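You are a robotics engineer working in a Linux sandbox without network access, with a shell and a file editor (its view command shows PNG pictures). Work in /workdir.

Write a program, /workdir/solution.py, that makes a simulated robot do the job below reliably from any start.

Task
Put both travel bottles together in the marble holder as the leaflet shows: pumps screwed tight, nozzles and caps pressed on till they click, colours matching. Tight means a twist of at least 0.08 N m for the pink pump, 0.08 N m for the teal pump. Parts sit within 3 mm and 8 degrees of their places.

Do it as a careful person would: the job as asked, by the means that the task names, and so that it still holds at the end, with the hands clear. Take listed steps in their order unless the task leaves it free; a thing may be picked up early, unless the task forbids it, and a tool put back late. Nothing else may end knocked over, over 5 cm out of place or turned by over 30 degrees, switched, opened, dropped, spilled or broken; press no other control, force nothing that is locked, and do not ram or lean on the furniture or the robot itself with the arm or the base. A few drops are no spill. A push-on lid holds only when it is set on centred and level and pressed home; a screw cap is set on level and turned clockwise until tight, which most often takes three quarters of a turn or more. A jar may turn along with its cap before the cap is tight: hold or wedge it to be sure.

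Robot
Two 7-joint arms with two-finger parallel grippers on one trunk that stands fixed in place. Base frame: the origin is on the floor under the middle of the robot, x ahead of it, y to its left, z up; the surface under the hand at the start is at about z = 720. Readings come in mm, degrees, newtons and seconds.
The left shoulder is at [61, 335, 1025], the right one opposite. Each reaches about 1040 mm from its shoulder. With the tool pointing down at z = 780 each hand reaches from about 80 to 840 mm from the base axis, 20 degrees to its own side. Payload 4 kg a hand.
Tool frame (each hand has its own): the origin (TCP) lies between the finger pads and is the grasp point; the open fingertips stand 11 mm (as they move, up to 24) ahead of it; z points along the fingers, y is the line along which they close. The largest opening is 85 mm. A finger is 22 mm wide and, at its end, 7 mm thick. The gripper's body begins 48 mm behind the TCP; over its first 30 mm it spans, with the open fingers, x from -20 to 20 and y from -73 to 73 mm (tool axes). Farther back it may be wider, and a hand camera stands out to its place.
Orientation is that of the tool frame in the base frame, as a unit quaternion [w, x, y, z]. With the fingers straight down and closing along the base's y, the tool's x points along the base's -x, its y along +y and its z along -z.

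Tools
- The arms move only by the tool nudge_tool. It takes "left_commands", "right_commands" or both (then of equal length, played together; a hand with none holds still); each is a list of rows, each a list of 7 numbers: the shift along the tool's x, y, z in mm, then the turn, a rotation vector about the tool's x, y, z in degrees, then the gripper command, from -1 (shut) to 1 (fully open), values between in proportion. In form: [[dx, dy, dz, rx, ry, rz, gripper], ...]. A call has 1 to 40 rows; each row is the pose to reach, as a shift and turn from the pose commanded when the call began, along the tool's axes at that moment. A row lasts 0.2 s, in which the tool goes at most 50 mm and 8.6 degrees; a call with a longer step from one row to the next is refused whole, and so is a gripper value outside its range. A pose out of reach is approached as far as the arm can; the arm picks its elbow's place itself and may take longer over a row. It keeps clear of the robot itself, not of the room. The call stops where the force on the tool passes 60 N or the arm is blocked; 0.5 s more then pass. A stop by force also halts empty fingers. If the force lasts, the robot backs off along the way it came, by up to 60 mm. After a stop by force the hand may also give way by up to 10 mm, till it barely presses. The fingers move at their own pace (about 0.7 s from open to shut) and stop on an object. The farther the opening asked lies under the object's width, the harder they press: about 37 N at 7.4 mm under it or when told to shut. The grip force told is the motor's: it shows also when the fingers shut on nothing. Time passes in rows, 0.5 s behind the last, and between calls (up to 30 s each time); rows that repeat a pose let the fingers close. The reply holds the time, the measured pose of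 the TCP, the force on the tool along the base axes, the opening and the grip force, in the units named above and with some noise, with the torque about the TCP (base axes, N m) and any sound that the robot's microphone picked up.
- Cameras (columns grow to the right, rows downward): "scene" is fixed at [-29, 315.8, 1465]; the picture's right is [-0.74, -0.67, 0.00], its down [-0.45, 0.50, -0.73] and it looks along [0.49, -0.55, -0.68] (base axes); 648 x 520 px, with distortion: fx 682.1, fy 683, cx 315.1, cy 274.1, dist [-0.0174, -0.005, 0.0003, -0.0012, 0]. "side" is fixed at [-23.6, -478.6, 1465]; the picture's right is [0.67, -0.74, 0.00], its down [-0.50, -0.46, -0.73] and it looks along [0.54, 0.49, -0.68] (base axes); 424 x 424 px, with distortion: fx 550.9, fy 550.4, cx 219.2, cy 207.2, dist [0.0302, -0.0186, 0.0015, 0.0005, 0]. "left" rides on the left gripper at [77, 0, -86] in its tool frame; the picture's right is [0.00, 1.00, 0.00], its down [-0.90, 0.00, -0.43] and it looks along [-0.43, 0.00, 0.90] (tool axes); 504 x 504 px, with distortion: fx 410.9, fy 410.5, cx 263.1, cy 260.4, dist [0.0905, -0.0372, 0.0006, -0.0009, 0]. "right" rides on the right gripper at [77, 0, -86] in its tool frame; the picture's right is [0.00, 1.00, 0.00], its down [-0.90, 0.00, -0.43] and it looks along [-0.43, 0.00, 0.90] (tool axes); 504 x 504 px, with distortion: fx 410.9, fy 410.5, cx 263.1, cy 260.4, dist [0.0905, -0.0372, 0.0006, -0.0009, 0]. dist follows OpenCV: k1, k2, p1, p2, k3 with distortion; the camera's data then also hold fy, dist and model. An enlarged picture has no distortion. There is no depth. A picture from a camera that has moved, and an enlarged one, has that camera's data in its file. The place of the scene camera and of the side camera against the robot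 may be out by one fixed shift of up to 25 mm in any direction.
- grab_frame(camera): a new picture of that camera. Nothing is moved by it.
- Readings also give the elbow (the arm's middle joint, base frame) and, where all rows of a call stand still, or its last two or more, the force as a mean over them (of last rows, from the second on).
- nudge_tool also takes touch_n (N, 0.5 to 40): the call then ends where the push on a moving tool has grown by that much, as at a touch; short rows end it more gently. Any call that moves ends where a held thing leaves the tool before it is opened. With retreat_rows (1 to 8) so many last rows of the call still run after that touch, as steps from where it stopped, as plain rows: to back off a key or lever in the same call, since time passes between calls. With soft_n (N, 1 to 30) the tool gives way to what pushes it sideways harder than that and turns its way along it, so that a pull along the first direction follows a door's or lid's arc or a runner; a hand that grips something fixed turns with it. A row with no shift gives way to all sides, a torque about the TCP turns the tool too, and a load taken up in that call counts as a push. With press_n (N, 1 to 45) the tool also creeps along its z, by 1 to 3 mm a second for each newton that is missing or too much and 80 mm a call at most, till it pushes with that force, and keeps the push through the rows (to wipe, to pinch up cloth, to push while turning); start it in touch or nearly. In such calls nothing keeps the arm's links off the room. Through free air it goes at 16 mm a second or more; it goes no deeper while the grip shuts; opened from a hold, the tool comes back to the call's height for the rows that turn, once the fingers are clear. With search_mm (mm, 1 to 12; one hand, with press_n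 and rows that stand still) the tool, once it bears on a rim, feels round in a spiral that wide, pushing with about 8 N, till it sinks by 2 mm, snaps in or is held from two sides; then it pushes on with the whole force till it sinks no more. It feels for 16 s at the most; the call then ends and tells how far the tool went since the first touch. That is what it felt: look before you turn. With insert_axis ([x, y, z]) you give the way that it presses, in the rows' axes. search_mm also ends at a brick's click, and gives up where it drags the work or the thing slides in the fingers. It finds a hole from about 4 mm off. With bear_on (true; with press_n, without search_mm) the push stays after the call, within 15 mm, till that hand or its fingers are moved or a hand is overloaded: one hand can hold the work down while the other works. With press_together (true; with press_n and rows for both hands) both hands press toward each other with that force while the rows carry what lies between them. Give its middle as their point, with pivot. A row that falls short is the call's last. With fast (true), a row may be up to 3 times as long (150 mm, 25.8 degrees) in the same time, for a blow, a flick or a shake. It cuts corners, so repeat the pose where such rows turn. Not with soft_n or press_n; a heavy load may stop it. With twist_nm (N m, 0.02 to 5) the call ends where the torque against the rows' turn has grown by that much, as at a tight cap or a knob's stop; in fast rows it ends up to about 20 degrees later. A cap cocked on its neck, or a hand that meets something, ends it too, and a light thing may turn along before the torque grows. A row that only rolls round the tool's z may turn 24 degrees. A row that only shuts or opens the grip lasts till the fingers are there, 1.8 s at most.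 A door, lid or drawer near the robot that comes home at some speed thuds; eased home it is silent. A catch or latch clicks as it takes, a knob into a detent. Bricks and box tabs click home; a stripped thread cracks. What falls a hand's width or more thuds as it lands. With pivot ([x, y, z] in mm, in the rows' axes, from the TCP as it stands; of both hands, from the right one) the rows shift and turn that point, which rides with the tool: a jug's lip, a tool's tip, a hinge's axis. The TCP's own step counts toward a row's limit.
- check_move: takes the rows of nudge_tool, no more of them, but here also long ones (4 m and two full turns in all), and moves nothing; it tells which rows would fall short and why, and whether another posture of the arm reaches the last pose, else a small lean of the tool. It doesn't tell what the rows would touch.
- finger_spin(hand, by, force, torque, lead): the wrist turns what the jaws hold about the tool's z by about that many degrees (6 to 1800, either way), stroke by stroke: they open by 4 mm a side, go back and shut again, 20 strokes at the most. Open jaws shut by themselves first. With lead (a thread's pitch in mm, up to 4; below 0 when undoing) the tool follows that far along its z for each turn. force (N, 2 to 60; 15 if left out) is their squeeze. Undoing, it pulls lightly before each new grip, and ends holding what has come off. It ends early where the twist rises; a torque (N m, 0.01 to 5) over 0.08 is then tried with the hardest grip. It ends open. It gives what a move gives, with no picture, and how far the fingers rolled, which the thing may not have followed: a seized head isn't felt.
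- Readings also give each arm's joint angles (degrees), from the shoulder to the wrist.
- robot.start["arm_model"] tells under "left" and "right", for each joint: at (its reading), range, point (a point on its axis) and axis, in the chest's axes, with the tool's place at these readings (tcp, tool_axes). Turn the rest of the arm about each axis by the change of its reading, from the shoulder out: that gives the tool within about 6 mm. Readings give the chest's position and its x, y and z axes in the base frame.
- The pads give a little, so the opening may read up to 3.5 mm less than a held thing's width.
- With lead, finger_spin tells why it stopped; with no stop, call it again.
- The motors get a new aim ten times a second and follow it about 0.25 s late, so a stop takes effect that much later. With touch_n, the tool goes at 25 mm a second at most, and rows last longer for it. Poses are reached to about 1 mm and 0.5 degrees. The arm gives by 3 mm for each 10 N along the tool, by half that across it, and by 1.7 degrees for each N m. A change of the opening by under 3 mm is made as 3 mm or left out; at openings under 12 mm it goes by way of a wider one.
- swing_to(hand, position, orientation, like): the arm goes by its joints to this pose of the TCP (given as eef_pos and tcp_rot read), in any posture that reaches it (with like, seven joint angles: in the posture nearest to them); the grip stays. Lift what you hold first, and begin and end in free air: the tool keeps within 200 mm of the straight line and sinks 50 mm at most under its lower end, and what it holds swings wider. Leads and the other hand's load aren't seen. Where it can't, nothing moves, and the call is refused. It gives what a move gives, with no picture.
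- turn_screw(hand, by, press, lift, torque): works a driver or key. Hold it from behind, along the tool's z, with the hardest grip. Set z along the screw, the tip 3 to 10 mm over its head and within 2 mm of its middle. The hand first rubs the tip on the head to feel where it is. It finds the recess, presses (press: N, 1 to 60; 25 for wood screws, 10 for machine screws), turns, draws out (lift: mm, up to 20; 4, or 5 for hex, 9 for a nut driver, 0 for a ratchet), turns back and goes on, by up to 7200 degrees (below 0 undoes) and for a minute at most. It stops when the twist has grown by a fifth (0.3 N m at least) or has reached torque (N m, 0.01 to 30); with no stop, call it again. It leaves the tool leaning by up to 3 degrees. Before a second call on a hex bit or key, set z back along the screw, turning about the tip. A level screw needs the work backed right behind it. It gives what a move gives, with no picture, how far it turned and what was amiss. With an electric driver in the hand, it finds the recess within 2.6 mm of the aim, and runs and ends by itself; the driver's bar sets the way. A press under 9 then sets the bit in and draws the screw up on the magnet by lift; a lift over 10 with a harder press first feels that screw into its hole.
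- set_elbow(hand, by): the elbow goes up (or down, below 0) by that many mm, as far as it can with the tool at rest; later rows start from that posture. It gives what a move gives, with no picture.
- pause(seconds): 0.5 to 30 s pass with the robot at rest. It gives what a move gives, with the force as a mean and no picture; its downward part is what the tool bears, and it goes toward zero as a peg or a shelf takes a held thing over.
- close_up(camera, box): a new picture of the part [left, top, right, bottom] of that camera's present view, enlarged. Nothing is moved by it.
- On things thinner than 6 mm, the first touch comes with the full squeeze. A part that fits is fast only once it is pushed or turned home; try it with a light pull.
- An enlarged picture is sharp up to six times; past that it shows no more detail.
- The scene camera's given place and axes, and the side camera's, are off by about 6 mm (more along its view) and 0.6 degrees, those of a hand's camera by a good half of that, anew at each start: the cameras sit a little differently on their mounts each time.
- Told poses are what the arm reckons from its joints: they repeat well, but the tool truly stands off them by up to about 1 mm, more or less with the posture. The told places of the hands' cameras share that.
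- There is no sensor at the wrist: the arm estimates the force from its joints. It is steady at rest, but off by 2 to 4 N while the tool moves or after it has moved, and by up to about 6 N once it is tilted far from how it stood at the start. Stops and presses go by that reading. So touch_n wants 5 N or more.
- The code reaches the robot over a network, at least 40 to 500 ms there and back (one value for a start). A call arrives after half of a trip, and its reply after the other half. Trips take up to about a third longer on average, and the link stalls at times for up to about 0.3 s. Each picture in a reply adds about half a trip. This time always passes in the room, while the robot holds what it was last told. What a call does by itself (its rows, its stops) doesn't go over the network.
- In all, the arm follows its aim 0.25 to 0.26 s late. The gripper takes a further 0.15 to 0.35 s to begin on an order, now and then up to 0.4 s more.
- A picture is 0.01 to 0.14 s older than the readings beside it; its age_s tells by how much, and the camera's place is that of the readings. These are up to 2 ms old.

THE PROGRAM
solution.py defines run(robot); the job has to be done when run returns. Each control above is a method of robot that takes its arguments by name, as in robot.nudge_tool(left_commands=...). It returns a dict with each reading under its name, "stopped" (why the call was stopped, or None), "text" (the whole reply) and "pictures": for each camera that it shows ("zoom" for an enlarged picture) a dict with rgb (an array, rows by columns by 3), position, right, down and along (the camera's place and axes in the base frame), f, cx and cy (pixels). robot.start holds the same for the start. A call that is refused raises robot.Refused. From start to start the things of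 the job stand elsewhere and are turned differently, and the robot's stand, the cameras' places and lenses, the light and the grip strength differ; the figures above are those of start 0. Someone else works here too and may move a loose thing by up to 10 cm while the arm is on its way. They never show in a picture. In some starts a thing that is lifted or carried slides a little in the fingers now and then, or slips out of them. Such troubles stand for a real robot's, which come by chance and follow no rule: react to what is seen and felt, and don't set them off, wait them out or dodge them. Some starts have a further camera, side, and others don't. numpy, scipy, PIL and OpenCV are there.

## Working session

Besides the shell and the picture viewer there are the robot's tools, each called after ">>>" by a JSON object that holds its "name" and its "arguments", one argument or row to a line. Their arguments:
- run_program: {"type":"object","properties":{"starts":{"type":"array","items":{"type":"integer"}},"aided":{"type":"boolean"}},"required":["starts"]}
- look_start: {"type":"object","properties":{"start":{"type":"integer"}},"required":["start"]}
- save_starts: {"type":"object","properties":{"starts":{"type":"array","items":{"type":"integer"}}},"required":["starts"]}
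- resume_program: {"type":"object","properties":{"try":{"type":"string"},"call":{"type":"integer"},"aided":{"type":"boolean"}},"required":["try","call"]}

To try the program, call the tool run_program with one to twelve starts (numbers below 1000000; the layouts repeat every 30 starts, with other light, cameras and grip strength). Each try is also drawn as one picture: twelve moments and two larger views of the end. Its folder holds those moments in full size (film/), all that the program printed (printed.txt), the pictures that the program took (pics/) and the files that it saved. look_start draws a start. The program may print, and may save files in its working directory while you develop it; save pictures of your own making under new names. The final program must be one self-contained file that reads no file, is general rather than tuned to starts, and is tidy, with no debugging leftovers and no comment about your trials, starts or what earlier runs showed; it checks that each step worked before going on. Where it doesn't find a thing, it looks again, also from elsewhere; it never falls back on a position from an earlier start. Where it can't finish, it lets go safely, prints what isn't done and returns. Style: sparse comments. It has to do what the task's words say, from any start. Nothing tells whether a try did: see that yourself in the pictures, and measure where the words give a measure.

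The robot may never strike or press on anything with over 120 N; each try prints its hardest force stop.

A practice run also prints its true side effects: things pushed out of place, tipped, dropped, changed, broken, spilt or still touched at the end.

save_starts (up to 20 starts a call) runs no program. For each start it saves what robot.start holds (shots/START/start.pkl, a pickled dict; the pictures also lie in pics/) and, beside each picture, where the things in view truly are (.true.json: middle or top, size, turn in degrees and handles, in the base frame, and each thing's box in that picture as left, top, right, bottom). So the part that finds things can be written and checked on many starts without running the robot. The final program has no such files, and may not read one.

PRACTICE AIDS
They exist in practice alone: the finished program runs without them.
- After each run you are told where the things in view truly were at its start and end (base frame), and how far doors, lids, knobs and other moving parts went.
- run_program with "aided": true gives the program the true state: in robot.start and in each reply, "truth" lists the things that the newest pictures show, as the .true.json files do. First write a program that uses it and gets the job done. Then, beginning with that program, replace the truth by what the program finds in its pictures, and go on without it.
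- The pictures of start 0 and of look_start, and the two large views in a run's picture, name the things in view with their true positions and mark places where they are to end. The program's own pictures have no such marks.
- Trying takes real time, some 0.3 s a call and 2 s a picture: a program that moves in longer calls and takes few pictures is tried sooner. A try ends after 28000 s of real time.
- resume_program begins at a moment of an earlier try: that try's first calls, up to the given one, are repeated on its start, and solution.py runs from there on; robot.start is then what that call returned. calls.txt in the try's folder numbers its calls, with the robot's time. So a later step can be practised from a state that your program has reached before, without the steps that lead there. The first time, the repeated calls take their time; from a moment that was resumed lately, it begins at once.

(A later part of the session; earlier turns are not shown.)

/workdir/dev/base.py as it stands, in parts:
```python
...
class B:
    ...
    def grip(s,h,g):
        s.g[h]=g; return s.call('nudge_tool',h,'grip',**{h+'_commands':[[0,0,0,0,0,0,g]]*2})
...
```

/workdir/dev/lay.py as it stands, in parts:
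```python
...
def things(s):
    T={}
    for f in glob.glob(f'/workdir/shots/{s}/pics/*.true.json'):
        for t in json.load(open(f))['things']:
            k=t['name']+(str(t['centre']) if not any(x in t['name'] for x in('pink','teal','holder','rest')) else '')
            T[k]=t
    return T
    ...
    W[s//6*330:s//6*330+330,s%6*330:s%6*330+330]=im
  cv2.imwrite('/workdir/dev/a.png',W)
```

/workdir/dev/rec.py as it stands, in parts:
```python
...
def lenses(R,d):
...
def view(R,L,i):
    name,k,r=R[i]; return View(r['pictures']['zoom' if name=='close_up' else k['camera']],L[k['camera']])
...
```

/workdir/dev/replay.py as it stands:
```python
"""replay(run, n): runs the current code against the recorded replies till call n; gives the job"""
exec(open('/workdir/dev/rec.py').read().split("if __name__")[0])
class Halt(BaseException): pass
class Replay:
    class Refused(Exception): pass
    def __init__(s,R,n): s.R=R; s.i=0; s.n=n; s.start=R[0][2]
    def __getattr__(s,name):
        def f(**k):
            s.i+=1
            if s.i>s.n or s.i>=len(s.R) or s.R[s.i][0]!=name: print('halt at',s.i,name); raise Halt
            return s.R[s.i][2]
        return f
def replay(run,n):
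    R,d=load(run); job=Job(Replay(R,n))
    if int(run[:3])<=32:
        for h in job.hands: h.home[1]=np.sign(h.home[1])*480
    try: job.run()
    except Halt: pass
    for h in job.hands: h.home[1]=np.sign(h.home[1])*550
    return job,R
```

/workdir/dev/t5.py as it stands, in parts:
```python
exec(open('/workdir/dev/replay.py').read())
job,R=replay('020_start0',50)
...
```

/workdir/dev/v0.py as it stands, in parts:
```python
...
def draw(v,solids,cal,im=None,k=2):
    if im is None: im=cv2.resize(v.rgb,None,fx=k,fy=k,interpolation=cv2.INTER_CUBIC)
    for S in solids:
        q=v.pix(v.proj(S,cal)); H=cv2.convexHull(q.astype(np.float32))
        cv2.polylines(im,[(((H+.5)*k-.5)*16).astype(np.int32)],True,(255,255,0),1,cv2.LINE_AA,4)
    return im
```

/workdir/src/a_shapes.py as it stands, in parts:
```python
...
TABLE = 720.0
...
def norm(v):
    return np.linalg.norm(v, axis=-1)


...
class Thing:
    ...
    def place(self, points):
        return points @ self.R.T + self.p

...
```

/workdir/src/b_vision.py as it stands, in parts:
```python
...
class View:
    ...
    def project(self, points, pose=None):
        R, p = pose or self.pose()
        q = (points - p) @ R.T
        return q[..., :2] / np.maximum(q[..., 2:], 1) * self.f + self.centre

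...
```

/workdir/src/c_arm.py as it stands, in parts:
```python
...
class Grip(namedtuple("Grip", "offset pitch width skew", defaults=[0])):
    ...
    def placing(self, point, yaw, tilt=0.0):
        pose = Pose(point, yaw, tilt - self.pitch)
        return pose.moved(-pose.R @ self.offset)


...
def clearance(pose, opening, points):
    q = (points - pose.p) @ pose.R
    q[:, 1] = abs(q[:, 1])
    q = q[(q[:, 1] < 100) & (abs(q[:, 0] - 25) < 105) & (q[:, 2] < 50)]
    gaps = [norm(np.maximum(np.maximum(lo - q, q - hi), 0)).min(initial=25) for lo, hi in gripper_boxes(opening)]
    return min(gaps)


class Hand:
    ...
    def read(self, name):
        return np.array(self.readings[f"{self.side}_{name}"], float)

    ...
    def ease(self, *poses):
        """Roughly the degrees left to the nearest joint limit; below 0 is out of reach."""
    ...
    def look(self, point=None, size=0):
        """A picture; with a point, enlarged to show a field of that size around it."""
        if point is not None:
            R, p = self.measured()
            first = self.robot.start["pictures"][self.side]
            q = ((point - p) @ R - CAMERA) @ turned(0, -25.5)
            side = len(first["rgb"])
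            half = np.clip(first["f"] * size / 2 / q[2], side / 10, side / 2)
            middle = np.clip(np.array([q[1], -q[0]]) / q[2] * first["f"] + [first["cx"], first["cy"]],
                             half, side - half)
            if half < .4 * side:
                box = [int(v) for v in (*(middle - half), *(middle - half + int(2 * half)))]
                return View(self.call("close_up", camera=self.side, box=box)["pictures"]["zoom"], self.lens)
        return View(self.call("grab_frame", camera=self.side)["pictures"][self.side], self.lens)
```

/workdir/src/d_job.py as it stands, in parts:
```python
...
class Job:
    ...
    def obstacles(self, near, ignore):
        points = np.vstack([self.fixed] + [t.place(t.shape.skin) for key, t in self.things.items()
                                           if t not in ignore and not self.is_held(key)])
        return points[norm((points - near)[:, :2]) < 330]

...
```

```bash
cd /workdir; python dev/sum.py '034*' | cut -c1-520; grep -n -B4 "no way" runs/034_start68/log.txt | head -6 | cut -c1-200; grep -m1 "^ -> \[\[" runs/034_start68/log.txt | grep -o "<[^>]*>" ; N=$(grep -B30 -m1 "no way" runs/034_start68/log.txt | grep -o "#[0-9]*" | tail -1 | tr -d '#'); echo $N; cat > /tmp/t.py <<E
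exec(open('/workdir/dev/replay.py').read())
class H2(BaseException): pass
def mr(self,part): raise Halt
Job.make_room=mr
job,R=replay('034_start68',$N)
p=job.things['teal','pump']; rest=job.things['wood','rest']; print(p.p,p.yaw,rest.p,rest.yaw)
def show(p,ign=()):
  pts=job.obstacles(p.p,(p,*ign)); h=job.hands[1]
  for w in (usual_ways,odd_ways):
    print(w.__name__,[(round(yaw),tilt,round(grip.offset[0]),round(h.ease(pose)),round(clearance(pose,grip.width+8,pts),1)) for yaw,tilt,grip in w(p) for pose in [grip.placing(p.p,yaw,tilt+grip.pitch)]])
show(p); show(p,(rest,)); show(rest)
im=np.full((600,800,3),255,np.uint8)
for pts,c in [(job.fixed[job.fixed[:,2]<TABLE+90],(0,0,0))]+[(t.place(t.shape.skin),(255,0,0)) for t in job.things.values()]:
    for q in pts: cv2.circle(im,(int((q[0]-330)*2),int((-q[1]-100)*2)),1,c,-1)
for g in ((506,-347),(433,-347),(579,-347)): cv2.circle(im,((g[0]-330)*2,(-g[1]-100)*2),40,(0,160,0),1)
L=lenses(R,'/workdir/runs/034_start68')
k=min((i for i,r in enumerate(R[:70]) if r[0]=='grab_frame'),key=lambda i:norm(view(R,L,i).project(p.p)-260))
cv2.imwrite('dev/a.png',np.hstack([im,cv2.resize(draw(view(R,L,k),edges=False),(600,600))])[...,::-1])
E
python /tmp/t.py | sed 's/np.float64//g'
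```

```text
034_start61  | pbot:Pg.94wi | tbot:Pg.68wi | ppum:PdPg.97wis720 s157! t0.05t0.02!t0.34t0.38i | tpum:PdPg.93wis720 s151! t0.11t0.50i | pnoz:Pg1.00w snap33i | tnoz:Pg.73w snap22i | pcap:Pg1.00w snap33i | tcap:Pg.83w snap22i end 742s
034_start62  | pbot:Pg1.00wi | tbot:Pg.74wi | ppum:Pg.98wis720 s144! t0.41i | tpum:Pg.98wis720 s164! t0.45i | pnoz:Pg1.00w snap33i | tnoz:Pg.90w snap45i | pcap:P<thud>[the pink cap slipped out of the fingers]?SURVEY | pcap:PdPdPg.90w snap33i | tcap:Pg.70w snap33i end 742s
034_start65  | pbot:Pg.98wi | tbot:Pg.73wi | ppum:Pg.97wis720 s167! t0.36i | tpum:RPPdPg.94wis720 s162! t0.46i | pnoz:Pg1.00w snap33i | tnoz:Pg.97w snap33i | pcap:Pg.97w snap22i | tcap:Pg1.00w snap22i end 678s
034_start66  | pbot:Pg.98wi | tbot:P<thud>[the teal bottle slipped out of the fingers]? | tbot:PdPdPg.81wi | ppum:PdPg.95wis720 s166! t0.16t0.55i | tpum:PdPg.95wis720 s156! t0.38i | pnoz:Pg.74wiA snap33i | tnoz:Pg.94w snap33i | pcap:Pg.80w snap22i | tcap:Pg.80www snap22i end 833s
034_start68  | pbot:Pg.88wi | tbot:Pg.70wi | ppum:Pg1.00wis720 s164! t0.43i | tpum:RPR[there is no way to take the teal pump] | tpum:R[there is no way to take the teal pump] | tpum:R[there is no way to take the teal pump] | tpum:R[there is no way to take the teal pump] | tpum:R[there is no way to take the teal pump] | tpum:R[there is no way to take the teal pump] | tpum:R[there is no way to take the teal pump] | pnoz:P?Pg.87wwwwwwwiA snap33i | pcap:Pg1.00w snap33i end 492s
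034_start69  | pbot:Pg.74wi | tbot:Pg.50wi | ppum:Pg.93wis720 s167! t0.12t0.44i | tpum:PdPg.89wis720 s151! t0.27t0.35i | pnoz:Pg.72w snap33i | tnoz:Pg.84w snap33i | pcap:Pg.84w snap22i | tcap:Pg.66w snap22i end 659s
034_start71  | pbot:Pg.96wwwwwi | tbot:Pg.57wi | ppum:PdPg.94wis720 s167! t0.25t0.34i | tpum:Pg.97wis720 s151! t0.53i | pnoz:Pg1.00w snap22i | tnoz:Pg.94w snap22i | pcap:Pg.97w snap33i | tcap:Pg.97w snap22i end 693s
034_start78  | pbot:Pg.79wi | tbot:Pg.60wi | ppum:P?PdPg.57wis720 s163! t0.50i | tpum:PdPg.92wis720 s166! t0.34t0.47i | pnoz:Pg1.00w snap22i | tnoz:Pg1.00w snap22i | pcap:Pg.81w snap22i | tcap:Pg.97w snap33i end 749s
034_start79  | pbot:Pg.83wi | tbot:Pg.65wi | ppum:Pg.87wis720 s146! t0.36i | tpum:P?PdPg.93wis720 s151! t0.16t0.51i | pnoz:Pg.77w snap33i | tnoz:Pg1.00w snap22i | pcap:Pg.97w snap22i | tcap:Pg.76www snap22i end 662s
034_start80  | pbot:Pg.90wi | tbot:Pg.85wi | ppum:PdPg1.00wis720 s165! t0.42i | tpum:PdPg.95wihis720 s148! t0.46i | pnoz:Pg.87w snap22i | tnoz:Pg1.00hg1.00w snap33i | pcap:Pg.92w snap22i | tcap:Pg.98w snap22i end 801s
034_start81  | pbot:Pg1.00wi | tbot:Pg.95wi | ppum:Pg.90wis720 s165! t0.10t0.41i | tpum:Pg.92wis720 s155! t0.38i | pnoz:Pg1.00w snap22i | tnoz:P?Pg.94w snap33i | pcap:Pg.97w snap22i | tcap:Pg.95w snap22i end 601s
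034_start82  | pbot:Pg.88wi | tbot:Pg.61wi | ppum:Pg.98wis720 s151! t0.32t0.23i | tpum:PdPg.92wis720 s151! t0.12t0.44i | pnoz:Pg1.00ww snap33i | tnoz:Pg.90w snap22i | pcap:Pg.87w snap22i | tcap:Pg1.00w snap22i end 642s
274-   . #179  r  387.2 [523.8, -168.0, 783.5] F [0.4, 0.5, -1.2] Mz 0.1 w 58.3 J [24, 43, 7, 97, -8, 41, -13] 
275-   . #180  r  388.8 [523.9, -167.9, 808.6] F [-0.1, 0.1, 0.1] Mz 0.09 w 58.3 J [24, 40, 8, 96, -7, 44, -13] 
276-   . #181  r  390.1 [523.3, -168.4, 865.7] F [0.5, 1.8, -0.2] Mz -0.03 w 58.3 J [24, 35, 8, 93, -6, 52, -14] 
277- make_room <teal pump [468.1, -287.0, 733.4] y-169 l90.0>
278:  !! there is no way to take the teal pump
279-recover
<marble holder [457.5, -7.3, 747.2] y95 l0.0>
<teal cap [586.3, 88.7, 733.2] y0 l0.0>
<teal bottle [483.9, 110.4, 749.0] y45 l0.0>
<teal pump [468.0, -287.7, 733.4] y-170 l90.0>
<pink nozzle [358.9, 34.4, 727.5] y0 l0.0>
<pink cap [514.4, -116.5, 733.2] y0 l0.0>
<wood rest [518.8, -187.4, 749.0] y0 l0.0>
<pink pump [580.4, -79.7, 733.4] y-80 l90.0>
<teal nozzle [588.5, -17.2, 727.5] y0 l0.0>
<pink bottle [586.9, -121.6, 749.0] y0 l0.0>
181
[ 468.01450568 -287.73546667  733.45      ] -170.0 [ 516.43848396 -190.27794572  749.        ] 0.0
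usual_ways [(-170, 45, -2, -92, (0.0)), (-170, 35, -1, -91, (0.0)), (-170, 55, -2, -94, (0.0)), (-170, 20, 0, -88, (0.0)), (-170, 0, 0, 8, (0.3)), (-170, -20, 0, 30, (0.0)), (10, 0, 0, -9, (0.3)), (10, 20, 0, -10, (0.0)), (10, 35, -1, -10, (0.0)), (10, -20, 0, -88, (0.0))]
odd_ways [(-170, 0, 0, 8, (0.3)), (-170, 0, -7, 9, (0.0)), (-170, 0, 7, 7, (0.0)), (-170, 0, -46, 14, (0.5)), (10, 0, 0, -9, (0.3)), (10, 0, -7, -8, (0.0)), (10, 0, 7, -9, (0.0)), (10, 0, 46, -9, (0.5))]
usual_ways [(-170, 45, -2, -92, (0.0)), (-170, 35, -1, -91, (0.0)), (-170, 55, -2, -94, (0.0)), (-170, 20, 0, -88, (0.0)), (-170, 0, 0, 8, (0.3)), (-170, -20, 0, 30, (0.0)), (10, 0, 0, -9, (0.3)), (10, 20, 0, -10, (0.0)), (10, 35, -1, -10, (0.0)), (10, -20, 0, -88, (0.0))]
odd_ways [(-170, 0, 0, 8, (0.3)), (-170, 0, -7, 9, (0.0)), (-170, 0, 7, 7, (0.0)), (-170, 0, -46, 14, (0.5)), (10, 0, 0, -9, (0.3)), (10, 0, -7, -8, (0.0)), (10, 0, 7, -9, (0.0)), (10, 0, 46, -9, (0.5))]
usual_ways [(0, 0, 0, 5, (25.0)), (0, 20, 0, 0, (25.0)), (0, 35, 0, -1, (25.0)), (180, 0, 0, 21, (25.0)), (180, 20, 0, -9, (25.0)), (180, 35, 0, -62, (22.4))]
odd_ways [(0, 0, 0, 5, (25.0)), (0, 0, -22, 6, (25.0)), (0, 0, 22, 5, (25.0)), (180, 0, 0, 21, (25.0)), (180, 0, -22, 24, (25.0)), (180, 0, 22, 19, (25.0))]
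```

View /workdir/dev/a.png

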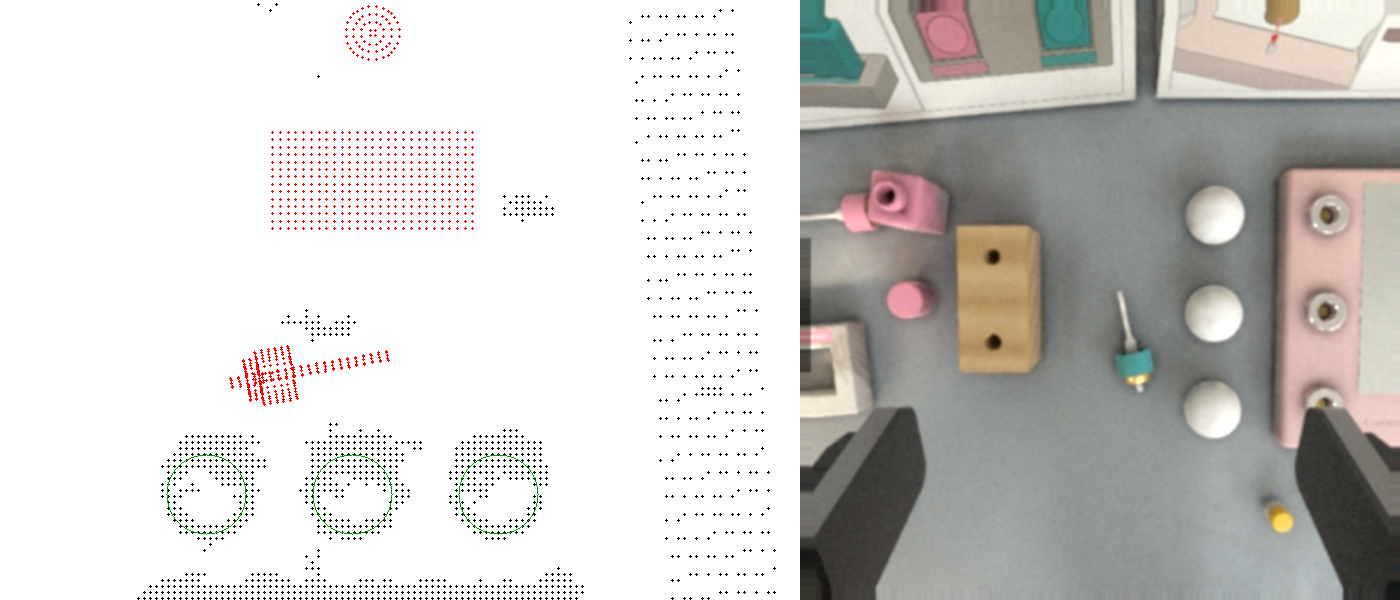

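```bash
cd /workdir && wc -l src/*.py && cat src/b_vision.py
```

```text
  161 src/a_shapes.py
  466 src/b_vision.py
  290 src/c_arm.py
  798 src/d_job.py
 1715 total
# ---------------------------------------------------------------- vision

class Lens:
    """How a hand camera truly sits on its mount: shift and turn in its own axes."""

    def __init__(self):
        self.error = np.zeros(6)
        self.calibrated = False
        self.casts = []

    @property
    def white(self):
        return np.median(self.casts, 0) if self.casts else np.zeros(2)


class View:
    """One picture, freed of distortion and colour cast."""

    def __init__(self, picture, lens):
        self.lens, self.f = lens, picture["f"]
        self.centre = np.array([picture["cx"], picture["cy"]], float)
        self.K = np.array([[self.f, 0, picture["cx"]], [0, self.f, picture["cy"]], [0, 0, 1]])
        u, _, vt = np.linalg.svd(np.array([picture["right"], picture["down"], picture["along"]], float))
        self.told = u @ vt, np.array(picture["position"], float)
        rgb = np.asarray(picture["rgb"])
        self.size = np.array(rgb.shape[1::-1])
        self.valid = np.ones(rgb.shape[:2], np.uint8)
        if "dist" in picture:
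            K = self.K.copy()
            K[1, 1] = picture.get("fy", self.f)
            maps = cv2.initUndistortRectifyMap(K, np.array(picture["dist"], float), None, self.K,
                                               rgb.shape[1::-1], cv2.CV_32FC1)
            rgb = cv2.remap(rgb, *maps, cv2.INTER_LINEAR, borderMode=cv2.BORDER_REPLICATE)
            self.valid = cv2.remap(self.valid, *maps, cv2.INTER_NEAREST)
        self.valid = cv2.erode(self.valid, np.ones((5, 5)), borderValue=0)
        self.rgb = cv2.GaussianBlur(rgb, (0, 0), .7)
        self.outlines, self.blind = {}, []

    def tint(self):
        x = self.rgb.astype(np.float32) + 10
        return np.log(x[..., ::2] / x[..., 1:2])

    def learn_white(self):
        tint = self.tint()
        grey = (abs(tint - self.lens.white).max(2) < .2) & (self.rgb[..., 1] > 40)
        if grey.mean() > .1:
            self.lens.casts.append(np.median(tint[grey], 0))

    @cached_property
    def masks(self):
        a, b = np.moveaxis(self.tint() - self.lens.white, 2, 0)
        return {"pink": (a + .65 * b > .25) & (b > .02), "teal": a < -.2, "wood": (b < -.22) & (a > .1)}

    def pose(self):
        R, p = self.told
        return spin(self.lens.error[3:]) @ R, p + self.lens.error[:3] @ R

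    def lowered(self, height):
        """As if taken from lower down, so that what rests at that height seems to be on the table."""
        view = copy(self)
        view.told = self.told[0], self.told[1] - UP * height
        view.__dict__.pop("sightings", None)
        return view

    def project(self, points, pose=None):
        R, p = pose or self.pose()
        q = (points - p) @ R.T
        return q[..., :2] / np.maximum(q[..., 2:], 1) * self.f + self.centre

    def scale(self, point):
        """Millimetres per pixel at a point."""
        R, p = self.pose()
        return max((point - p) @ R[2], 1) / self.f

    def shows(self, point, border=10):
        q = self.project(point)
        return (q > border).all() and (q < self.size - border).all()

    def channel(self, colour):
        r, g, b = np.moveaxis(self.rgb.astype(np.float32), 2, 0)
        r, b = r * np.exp(-self.lens.white[0]), b * np.exp(-self.lens.white[1])
        if colour == "white":
            return np.log(np.minimum(np.minimum(r, g), b) + 10)
        return {"pink": r - g + .65 * (b - g), "teal": g - r, "wood": r - b}[colour]

    @cached_property
    def whiteness(self):
        return self.channel("white")

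    def blobs(self, colour):
        mask = cv2.morphologyEx(self.masks[colour].astype(np.uint8), cv2.MORPH_CLOSE, np.ones((3, 3)))
        mask = cv2.morphologyEx(mask, cv2.MORPH_OPEN, np.ones((2, 2)), anchor=(0, 0))
        contours = cv2.findContours(np.roll(mask, (1, 1), (0, 1)), cv2.RETR_EXTERNAL, cv2.CHAIN_APPROX_NONE)[0]
        return [c[:, 0] for c in contours if cv2.contourArea(c) > 40]

    def outline(self, colour):
        """Points on the edges of that colour's patches, to a fraction of a pixel."""
        if colour not in self.outlines:
            level, found = self.channel(colour), [np.zeros((0, 2))]
            steps = np.arange(-4, 4.01, .25)
            for blob in self.blobs(colour):
                p = gaussian_filter1d(blob.astype(float), 2, axis=0, mode="wrap")
                n = unit(np.roll(p, -1, 0) - np.roll(p, 1, 0))[:, ::-1] * [-1, 1]
                profile = sample(level, p[:, None] + steps[:, None] * n[:, None])
                fall = np.maximum(profile[:, :-4] - profile[:, 4:], 0)
                fall = np.maximum(fall - .6 * fall.max(1, keepdims=True), 0)
                edge = p + n * (fall @ steps[2:-2] / (fall.sum(1) + 1e-9))[:, None]
                found.append(edge[self.valid[blob[:, 1], blob[:, 0]] > 0])
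            self.outlines[colour] = uncovered(np.vstack(found), self.blind)
        return self.outlines[colour]

    def tube(self, pump, reach):
        """Where a thin white line runs within reach of a pump's tube, and its contrast."""
        q = self.project(pump.place(TUBE))
        across = unit(q[-1] - q[0])[::-1] * [-1, 1] / self.scale(pump.place(TUBE[5]))
        steps = np.arange(-reach - 4, reach + 4.01, .25)
        profile = gaussian_filter1d(sample(self.whiteness, q[:, None] + steps[:, None] * across), 3, axis=1)
        ridge = profile[:, 16:-16] - np.maximum(profile[:, :-32], profile[:, 32:])
        crest = np.maximum(ridge - .5 * ridge.max(1, keepdims=True), 0)
        return q + (crest @ steps[16:-16] / (crest.sum(1) + 1e-9))[:, None] * across, ridge.max(1)

    def tube_end(self, pump):
        """How much longer than expected a pump's tube looks in front of its bottle; None if it doesn't show."""
        steps = np.arange(-16, 16.01, .25)
        across = unit(np.cross(pump.R[:, 2], pump.p - self.pose()[1]))
        line = pump.place(np.outer(pump.shape.foot + steps, -UP))
        redness = self.tint()[..., 0] * (1 if pump.colour == "pink" else -1)
        profile = sum(sample(redness, self.project(line + across * side)) for side in (-.8, 0, .8)) / 3
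        rise = np.convolve(profile, np.sign(np.arange(16, -17, -1)) / 16, "valid")
        return steps[16 + rise.argmax()] if rise.max() > .15 else None

    def reversed(self, part):
        """Whether a cap or nozzle shows its open end where the closed one should be, or the other way round."""
        facing = unit(self.pose()[1] - part.p) @ part.R[:, 2]
        end, level = np.sign(facing) * part.shape.foot, np.log(self.rgb.sum(2, dtype=float) + 30)
        *inner, rim = [sample(level, self.project(part.place(cylinder(r, end, end)))) for r in END_RINGS[part.kind]]
        hollow = np.percentile(abs(np.array(inner) - np.median(rim)), 75) > .2
        return abs(facing) > .35 and hollow == (facing > 0)

    @cached_property
    def sightings(self):
        """For each colour and kind: how well each blob matches each resting pose, and where that would be."""
        R, p = pose = self.pose()
        found = {}
        for colour in self.masks:
            for blob in [piece for blob in self.blobs(colour) for piece in [blob] + split(blob)]:
                if not self.valid[blob[:, 1], blob[:, 0]].all():
                    continue
                hull = cv2.convexHull(blob.astype(np.float32))
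                area, middle = area_and_middle(hull)
                ray = np.r_[(middle - self.centre) / self.f, 1] @ R
                if ray[2] > -.3:
                    continue
                for kind in ("rest",) if colour == "wood" else PARTS + ("label",):
                    rows = []
                    for _, z, points in RESTING[kind]:
                        spot = p + ray * (z - p[2]) / ray[2]
                        model = cv2.convexHull(self.project(points + spot, pose).astype(np.float32))
                        size, centre = area_and_middle(model)
                        if not rows and not .3 < area / size < 3:
                            break
                        moved = (model + (middle - centre)).astype(np.float32)
                        both = cv2.intersectConvexConvex(hull, moved)[0]
                        through = np.r_[(2 * middle - centre - self.centre) / self.f, 1] @ R
                        rows.append([both / (area + size - both), *(p + through * (z - p[2]) / through[2])])
                    if rows and max(r[0] for r in rows) > .65:
                        found.setdefault((colour, kind), []).append(rows)
        return {key: np.array(rows) for key, rows in found.items()}


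def resting_poses(shape):
    poses = [(turned(yaw), TABLE + shape.foot) for yaw in shape.standing]
    poses += [(turned(yaw, 90), TABLE + shape.radius) for yaw in shape.lying]
    return [(R, z, np.vstack(shape.solids) @ R.T) for R, z in poses]


RESTING = {kind: resting_poses(shape) for kind, shape in KINDS.items()}


def sample(image, q):
    return map_coordinates(image, [q[..., 1], q[..., 0]], order=1, mode="nearest")


def split(blob):
    """The pieces of a patch that has a waist, as where two things of one colour touch."""
    corner = blob.min(0) - 1
    mask = cv2.fillPoly(np.zeros(np.ptp(blob, axis=0)[::-1] + 3, np.uint8), [blob - corner], 1)
    depth = cv2.distanceTransform(mask, cv2.DIST_L2, 5)
    for level in np.arange(2, depth.max() - 1.5):
        cores = cv2.connectedComponents(np.uint8(depth > level))[1]
        deep = np.unique(cores[depth > level + 1.5])
        if len(deep) > 1:
            nearest = distance_transform_edt(~np.isin(cores, deep), return_indices=True)[1]
            owner = cores[tuple(nearest)] * mask
            return [np.argwhere(owner == core)[:, ::-1] + corner for core in deep]
    return []


def area_and_middle(polygon):
    m = cv2.moments(polygon)
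    area = max(m["m00"], 1e-6)
    return area, np.array([m["m10"], m["m01"]]) / area


def candidates(views, colour, kind, tolerance):
    """Poses on the table that at least two views agree on, as (score, thing), best first."""
    seen = [(v, v.sightings[colour, kind]) for v in views if (colour, kind) in v.sightings]
    if len(seen) < 2:
        return []
    found = []
    for k, (R, _, _) in enumerate(RESTING[kind]):
        seeds = np.vstack([rows[:, k] for _, rows in seen])
        for seed in seeds[seeds[:, 0] > .7]:
            votes = []
            for view, rows in seen:
                match = rows[:, k, 0] - .1 * (norm(rows[:, k, 1:] - seed[1:]) / tolerance) ** 2
                if match.max() > .65:
                    votes.append((match.max() - .65, rows[match.argmax(), k, 1:], view))
            if len(votes) > 1:
                weights = np.array([v[0] for v in votes]) ** 2
                p = np.average([v[1] for v in votes], 0, weights)
                found.append((weights.sum(), Thing(colour, kind, R, p), [v[2] for v in votes]))
    kept = []
    for score, thing, voters in sorted(found, key=lambda f: -f[0]):
        if any(norm(thing.p - other.p) < 20 for _, other in kept):
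            continue
        if kind == "pump":
            ways = thing, thing.at(turned(180) @ thing.R, thing.p)
            contrast = [np.mean([np.median(v.tube(way, 5)[1]) for v in voters]) for way in ways]
            if max(contrast) < .12:
                continue
            score, thing = 1.5 * score, ways[np.argmax(contrast)]
        kept.append((score, thing))
    return kept


def find(views, tolerance, allowed):
    """The best match for each thing of the job, by (colour, kind); no two share a place."""
    keys = [(c, k) for c in COLOURS for k in PARTS] + [("wood", "rest")]
    rivals = [c for key in keys for c in candidates(views, *key, tolerance) if allowed(c[1].p)]
    labels = [[c for c in candidates(views, colour, "label", tolerance) if allowed(c[1].p)] for colour in COLOURS]
    found, best = {}, 0
    for a, pink in labels[0]:
        for b, teal in labels[1]:
            yaw = bearing(teal.p - pink.p)
            if (abs(norm(teal.p - pink.p) - 80) < 4 + tolerance / 2 and a + b > best
                    and all(abs(wrap(t.yaw - yaw, 180)) < 16 for t in (pink, teal))):
                best, R = a + b, turned(yaw)
                found["marble", "holder"] = Thing("marble", "holder", R, (pink.p + teal.p) / 2 - R @ LABEL)
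    taken = []
    for score, thing in sorted(rivals, key=lambda r: -r[0]):
        if score < .04 or any(t.colour == thing.colour and norm((t.p - thing.p)[:2]) < 16 for t in taken):
            continue
        taken.append(thing)
        found.setdefault((thing.colour, thing.kind), thing)
    return found


def outside(corners, q):
    """Signed distance of image points from the convex hull of the corners."""
    hull = corners[cv2.convexHull(corners.astype(np.float32), returnPoints=False)[:, 0]]
    n = unit(np.roll(hull, -1, 0) - hull)[:, ::-1] * [1, -1]
    return (q @ n.T - (hull * n).sum(1)).max(1)


def uncovered(q, covers):
    for corners in covers:
        q = q[outside(corners, q) > 0]
    return q


def fit(views, things, spreads, change, gates=(5, 2.5, 1.2, .7)):
    """Fits outlines of things to the views. change(x) sets their poses from deviations with these spreads."""
    spreads = np.array(spreads, float)
    x = np.zeros(len(spreads))

    def distances(view, pose, group, colour, q):
        return np.min([outside(view.project(s, pose), q) for t in group for c, s in t.solids() if c == colour], 0)

    def residuals(x):
        change(x * spreads)
        poses = {view: view.pose() for view in views}
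        parts = [x]
        for view, group, colour, q, scale, weight in edges:
            if colour == "white":
                a, b = view.project(group[0].place(TUBE[[0, -1]]), poses[view])
                d = (q - a) @ (unit(b - a)[::-1] * [-1, 1])
            else:
                d = distances(view, poses[view], group, colour, q)
            d = d * scale / (gate / 3)
            parts.append(np.sign(d) * np.sqrt(np.log1p(d * d)) * weight)
        return np.concatenate(parts)

    groups = []
    for thing in things:
        stack = next((g for g in groups if norm((g[0].p - thing.p)[:2]) < 8 and g[0].colour == thing.colour), None)
        stack.append(thing) if stack else groups.append([thing])
    for gate in gates:
        change(x * spreads)
        edges = []
        for view in views:
            for group in groups:
                if not view.shows(group[0].p, -100):
                    continue
                scale = view.scale(group[0].p)
                for colour in {c for t in group for c, _ in t.solids()}:
                    q = view.outline(colour)
                    q = q[abs(distances(view, view.pose(), group, colour, q)) * scale < gate]
                    if len(q) > 15:
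                        edges.append((view, group, colour, q[::len(q) // 70 + 1], scale, .7))
                if group[0].kind == "pump" and len(group) == 1:
                    q, contrast = view.tube(group[0], max(gate, 1.5) + 1)
                    if (contrast > .1).sum() > 4:
                        edges.append((view, group, "white", q[contrast > .1], scale, 1.0))
        x = least_squares(residuals, x, max_nfev=6, jac=lambda x: slopes(residuals, x)).x
    change(x * spreads)
    return x * spreads


def slopes(function, x):
    here = function(x)
    return np.array([(function(x + step) - here) / 1e-3 for step in np.eye(len(x)) * 1e-3]).T


def agreement(views, thing, others=(), within=.8):
    """The share of a thing's outline that the best view shows where it should be."""
    best = 0.0
    for view in views:
        if not view.shows(thing.p, -50):
            continue
        scale, hits = view.scale(thing.p), []
        solids = [(c, view.project(s)) for t in (thing, *others) for c, s in t.solids()]
        for i, (colour, corners) in enumerate(solids[:len(thing.solids())]):
            hull = cv2.convexHull(corners.astype(np.float32))[:, 0]
            hull = np.vstack([hull, hull[:1]])
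            along = np.r_[0, np.cumsum(norm(np.diff(hull, axis=0)))]
            at = np.arange(0, along[-1], 1 / scale)
            q = np.c_[np.interp(at, along, hull[:, 0]), np.interp(at, along, hull[:, 1])]
            q = uncovered(q, [cover for _, cover in solids[:i] + solids[i + 1:]] + view.blind)
            edge = view.outline(colour)
            hits.append(cKDTree(edge).query(q)[0] < within / scale + .5 if len(edge) else np.zeros(len(q)))
        best = max(best, np.concatenate(hits).mean() if sum(map(len, hits)) else 0.0)
    return best


def settle(views, things, lens=None, gates=(5, 2.5, 1.2, .7)):
    """Refines things that rest on the table; with a lens, its mounting too."""
    first = [(t.R, t.p) for t in things]

    def change(x):
        for thing, (R, p), (dx, dy, turn) in zip(things, first, x.reshape(-1, 3)):
            thing.R, thing.p = turned(turn) @ R, p + [dx, dy, 0]
        if lens:
            lens.error = x[-6:].copy()

    fit(views, things, [10, 10, 15] * len(things) + [3, 3, 3, .5, .5, .5] * bool(lens), change, gates)


def other_rest(view, part):
    """A way of standing or lying that fits the part's outline clearly better than the known one, if any."""
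    trials = [part.at(R, [*part.p[:2], z + part.p[2] - part.height - TABLE]) for R, z, _ in RESTING[part.kind][::2]]
    for trial in trials:
        settle([view], [trial], gates=(8, 4, 2, 1, .7))
    best = max(trials, key=lambda t: agreement([view], t, within=.2))
    if agreement([view], best, within=.2) > max(agreement([view], part, within=.2) + .2, .6):
        return best


def carried_along(before, after, bottle, held):
    """Whether a bottle kept its place in the picture, rather than on the table, while the hand rose."""
    q = uncovered(before.outline(bottle.colour), [before.project(held.place(held.shape.skin * 1.2))])
    R, p = before.pose()
    rays = np.c_[(q - before.centre) / before.f, np.ones(len(q))] @ R
    points = p + rays * (bottle.p[2] + 20 - p[2]) / rays[:, 2:]
    near, edges = norm((points - bottle.p)[:, :2]) < 30, cKDTree(after.outline(bottle.colour))
    carried, left = [np.minimum(edges.query(x[near])[0], 6).sum() for x in (q, after.project(points))]
    return .7 * carried <= left


def stereo(a, b):
    """Points on edges above the table, from two views side by side."""
    if (b.pose()[1] - a.pose()[1]) @ a.pose()[0][0] < 0:
        a, b = b, a
    (R, p), (_, q) = a.pose(), b.pose()
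    right = unit(q - p)
    down = unit(np.cross(R[2], right))
    common = np.array([right, down, np.cross(right, down)])
    span = int(a.f * norm(q - p) / 150 / 16 + 1) * 16
    images = [cv2.warpPerspective(v.rgb, a.K @ common @ v.pose()[0].T @ np.linalg.inv(v.K), tuple(map(int, a.size)),
                                  borderMode=cv2.BORDER_REPLICATE) for v in (a, b)]
    matcher = cv2.StereoSGBM_create(0, span, 5, 600, 2400, 1, 31, 15, 60, 1, cv2.STEREO_SGBM_MODE_HH)
    shift = matcher.compute(*[cv2.copyMakeBorder(i, 0, 0, span, 0, cv2.BORDER_REPLICATE) for i in images])
    shift = shift[:, span:] / 16
    texture = abs(cv2.Sobel(np.log(images[0].astype(np.float32) + 15), -1, 1, 0)).max(2) / 8
    v, u = np.nonzero((shift > 8) & (texture > .02) & (np.arange(a.size[0]) - shift > 8))
    depth = a.f * norm(q - p) / shift[v, u]
    points = p + (np.c_[(np.c_[u, v] - a.centre) / a.f, np.ones(len(u))] * depth[:, None]) @ common
    points = points[points[:, 2] > TABLE + 16]
    cells, count = np.unique(np.round(points / 3), axis=0, return_counts=True)
    return cells[count > 1] * 3


def longest_run(points, direction):
    """The largest dense stretch of the points along a direction."""
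    s = points @ direction
    bins = np.int64((s - s.min(initial=np.inf)) / 25)
    dense = np.bincount(bins, minlength=1) > 12
    runs = (label(binary_dilation(dense))[0] * dense)[bins]
    return points[runs == np.bincount(runs, minlength=2)[1:].argmax() + 1]


class Clutter:
    """Whatever else stands on the table: loose points, and leaning boards as planes."""

    def __init__(self, pairs):
        clouds = [c for c in (stereo(a, b) for a, b in pairs) if len(c)]
        points = np.vstack(clouds + [np.zeros((0, 3))])
        support = sum((cKDTree(c / [1, 1, 1.5]).query(points / [1, 1, 1.5])[0] < 6 for c in clouds), 0)
        self.boards = []
        tall = points[points[:, 2] > TABLE + 80]
        random = np.random.default_rng(0)
        for _ in range(4):
            if len(tall) < 150:
                break
            a, b, c = tall[random.integers(len(tall), size=(3, 400))]
            normals = unit(np.cross(b - a, c - a))
            normals *= np.sign(normals[:, 2:])
            near = abs(tall @ normals.T - (a * normals).sum(1)) < 3
            best = (near.sum(0) * (abs(normals[:, 2] - .6) < .25)).argmax()
            on = longest_run(tall[near[:, best]], unit(np.cross(UP, normals[best])))
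            if len(on) < 150:
                break
            middle = on.mean(0)
            n = np.linalg.svd(on - middle, full_matrices=False)[2][2]
            n *= np.sign(n[2])
            along = unit(np.cross(UP, n))
            ends = np.percentile((on - middle) @ along, [1, 99]) + [-50, 50]
            if abs(n[2] - .6) < .25:
                self.boards.append((middle, n, along, ends))
            s = (tall - middle) @ along
            tall = tall[(abs((tall - middle) @ n) > 7) | (s < ends[0]) | (s > ends[1])]
        self.points = points[(support > 1) & (points[:, 2] < TABLE + 80) & self.in_front(points)]

    def in_front(self, points):
        free = np.ones(np.shape(points)[:-1], bool)
        for middle, n, along, (lo, hi) in self.boards:
            s = (points - middle) @ along
            free &= ((points - middle) @ n > 9) | (s < lo) | (s > hi)
        return free

    def forget(self, things):
        """Drops the points that belong to things whose places are tracked."""
        known = cKDTree(np.vstack([t.place(t.shape.skin)[:, :2] for t in things]))
        self.points = self.points[known.query(self.points[:, :2])[0] > 12]

    def surface(self):
        dense = self.points[cKDTree(self.points).query_ball_point(self.points, 12, return_length=True) > 14]
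        parts = [dense - [0, 0, drop] for drop in range(0, 80, 6)]
        for middle, n, along, (lo, hi) in self.boards:
            rise = np.cross(n, along) / np.cross(n, along)[2]
            s, z = np.meshgrid(np.arange(lo, hi, 10), np.arange(TABLE, TABLE + 275, 8) - middle[2])
            parts.append(middle + s.reshape(-1, 1) * along + z.reshape(-1, 1) * rise)
        points = np.vstack(parts)
        return np.unique(np.round(points[points[:, 2] >= TABLE] / 3), axis=0) * 3
```

```bash
cd /workdir && cat /tmp/t.py; cat dev/replay.py; cat build.sh
```

```text
exec(open('/workdir/dev/replay.py').read())
class H2(BaseException): pass
def mr(self,part): raise Halt
Job.make_room=mr
job,R=replay('034_start68',181)
p=job.things['teal','pump']; rest=job.things['wood','rest']; print(p.p,p.yaw,rest.p,rest.yaw)
def show(p,ign=()):
  pts=job.obstacles(p.p,(p,*ign)); h=job.hands[1]
  for w in (usual_ways,odd_ways):
    print(w.__name__,[(round(yaw),tilt,round(grip.offset[0]),round(h.ease(pose)),round(clearance(pose,grip.width+8,pts),1)) for yaw,tilt,grip in w(p) for pose in [grip.placing(p.p,yaw,tilt+grip.pitch)]])
show(p); show(p,(rest,)); show(rest)
im=np.full((600,800,3),255,np.uint8)
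for pts,c in [(job.fixed[job.fixed[:,2]<TABLE+90],(0,0,0))]+[(t.place(t.shape.skin),(255,0,0)) for t in job.things.values()]:
    for q in pts: cv2.circle(im,(int((q[0]-330)*2),int((-q[1]-100)*2)),1,c,-1)
for g in ((506,-347),(433,-347),(579,-347)): cv2.circle(im,((g[0]-330)*2,(-g[1]-100)*2),40,(0,160,0),1)
L=lenses(R,'/workdir/runs/034_start68')
k=min((i for i,r in enumerate(R[:70]) if r[0]=='grab_frame'),key=lambda i:norm(view(R,L,i).project(p.p)-260))
cv2.imwrite('dev/a.png',np.hstack([im,cv2.resize(draw(view(R,L,k),edges=False),(600,600))])[...,::-1])
"""replay(run, n): runs the current code against the recorded replies till call n; gives the job"""
exec(open('/workdir/dev/rec.py').read().split("if __name__")[0])
class Halt(BaseException): pass
class Replay:
    class Refused(Exception): pass
    def __init__(s,R,n): s.R=R; s.i=0; s.n=n; s.start=R[0][2]
    def __getattr__(s,name):
        def f(**k):
            s.i+=1
            if s.i>s.n or s.i>=len(s.R) or s.R[s.i][0]!=name: print('halt at',s.i,name); raise Halt
            return s.R[s.i][2]
        return f
def replay(run,n):
    R,d=load(run); job=Job(Replay(R,n))
    if int(run[:3])<=32:
        for h in job.hands: h.home[1]=np.sign(h.home[1])*480
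    try: job.run()
    except Halt: pass
    for h in job.hands: h.home[1]=np.sign(h.home[1])*550
    return job,R
#!/bin/bash
cd /workdir; cat src/a_shapes.py src/b_vision.py src/c_arm.py src/d_job.py > solution.py
[ "$1" = final ] || cat dev/debug.py >> solution.py
python -c "import ast;ast.parse(open('/workdir/solution.py').read())" && wc -l solution.py
```

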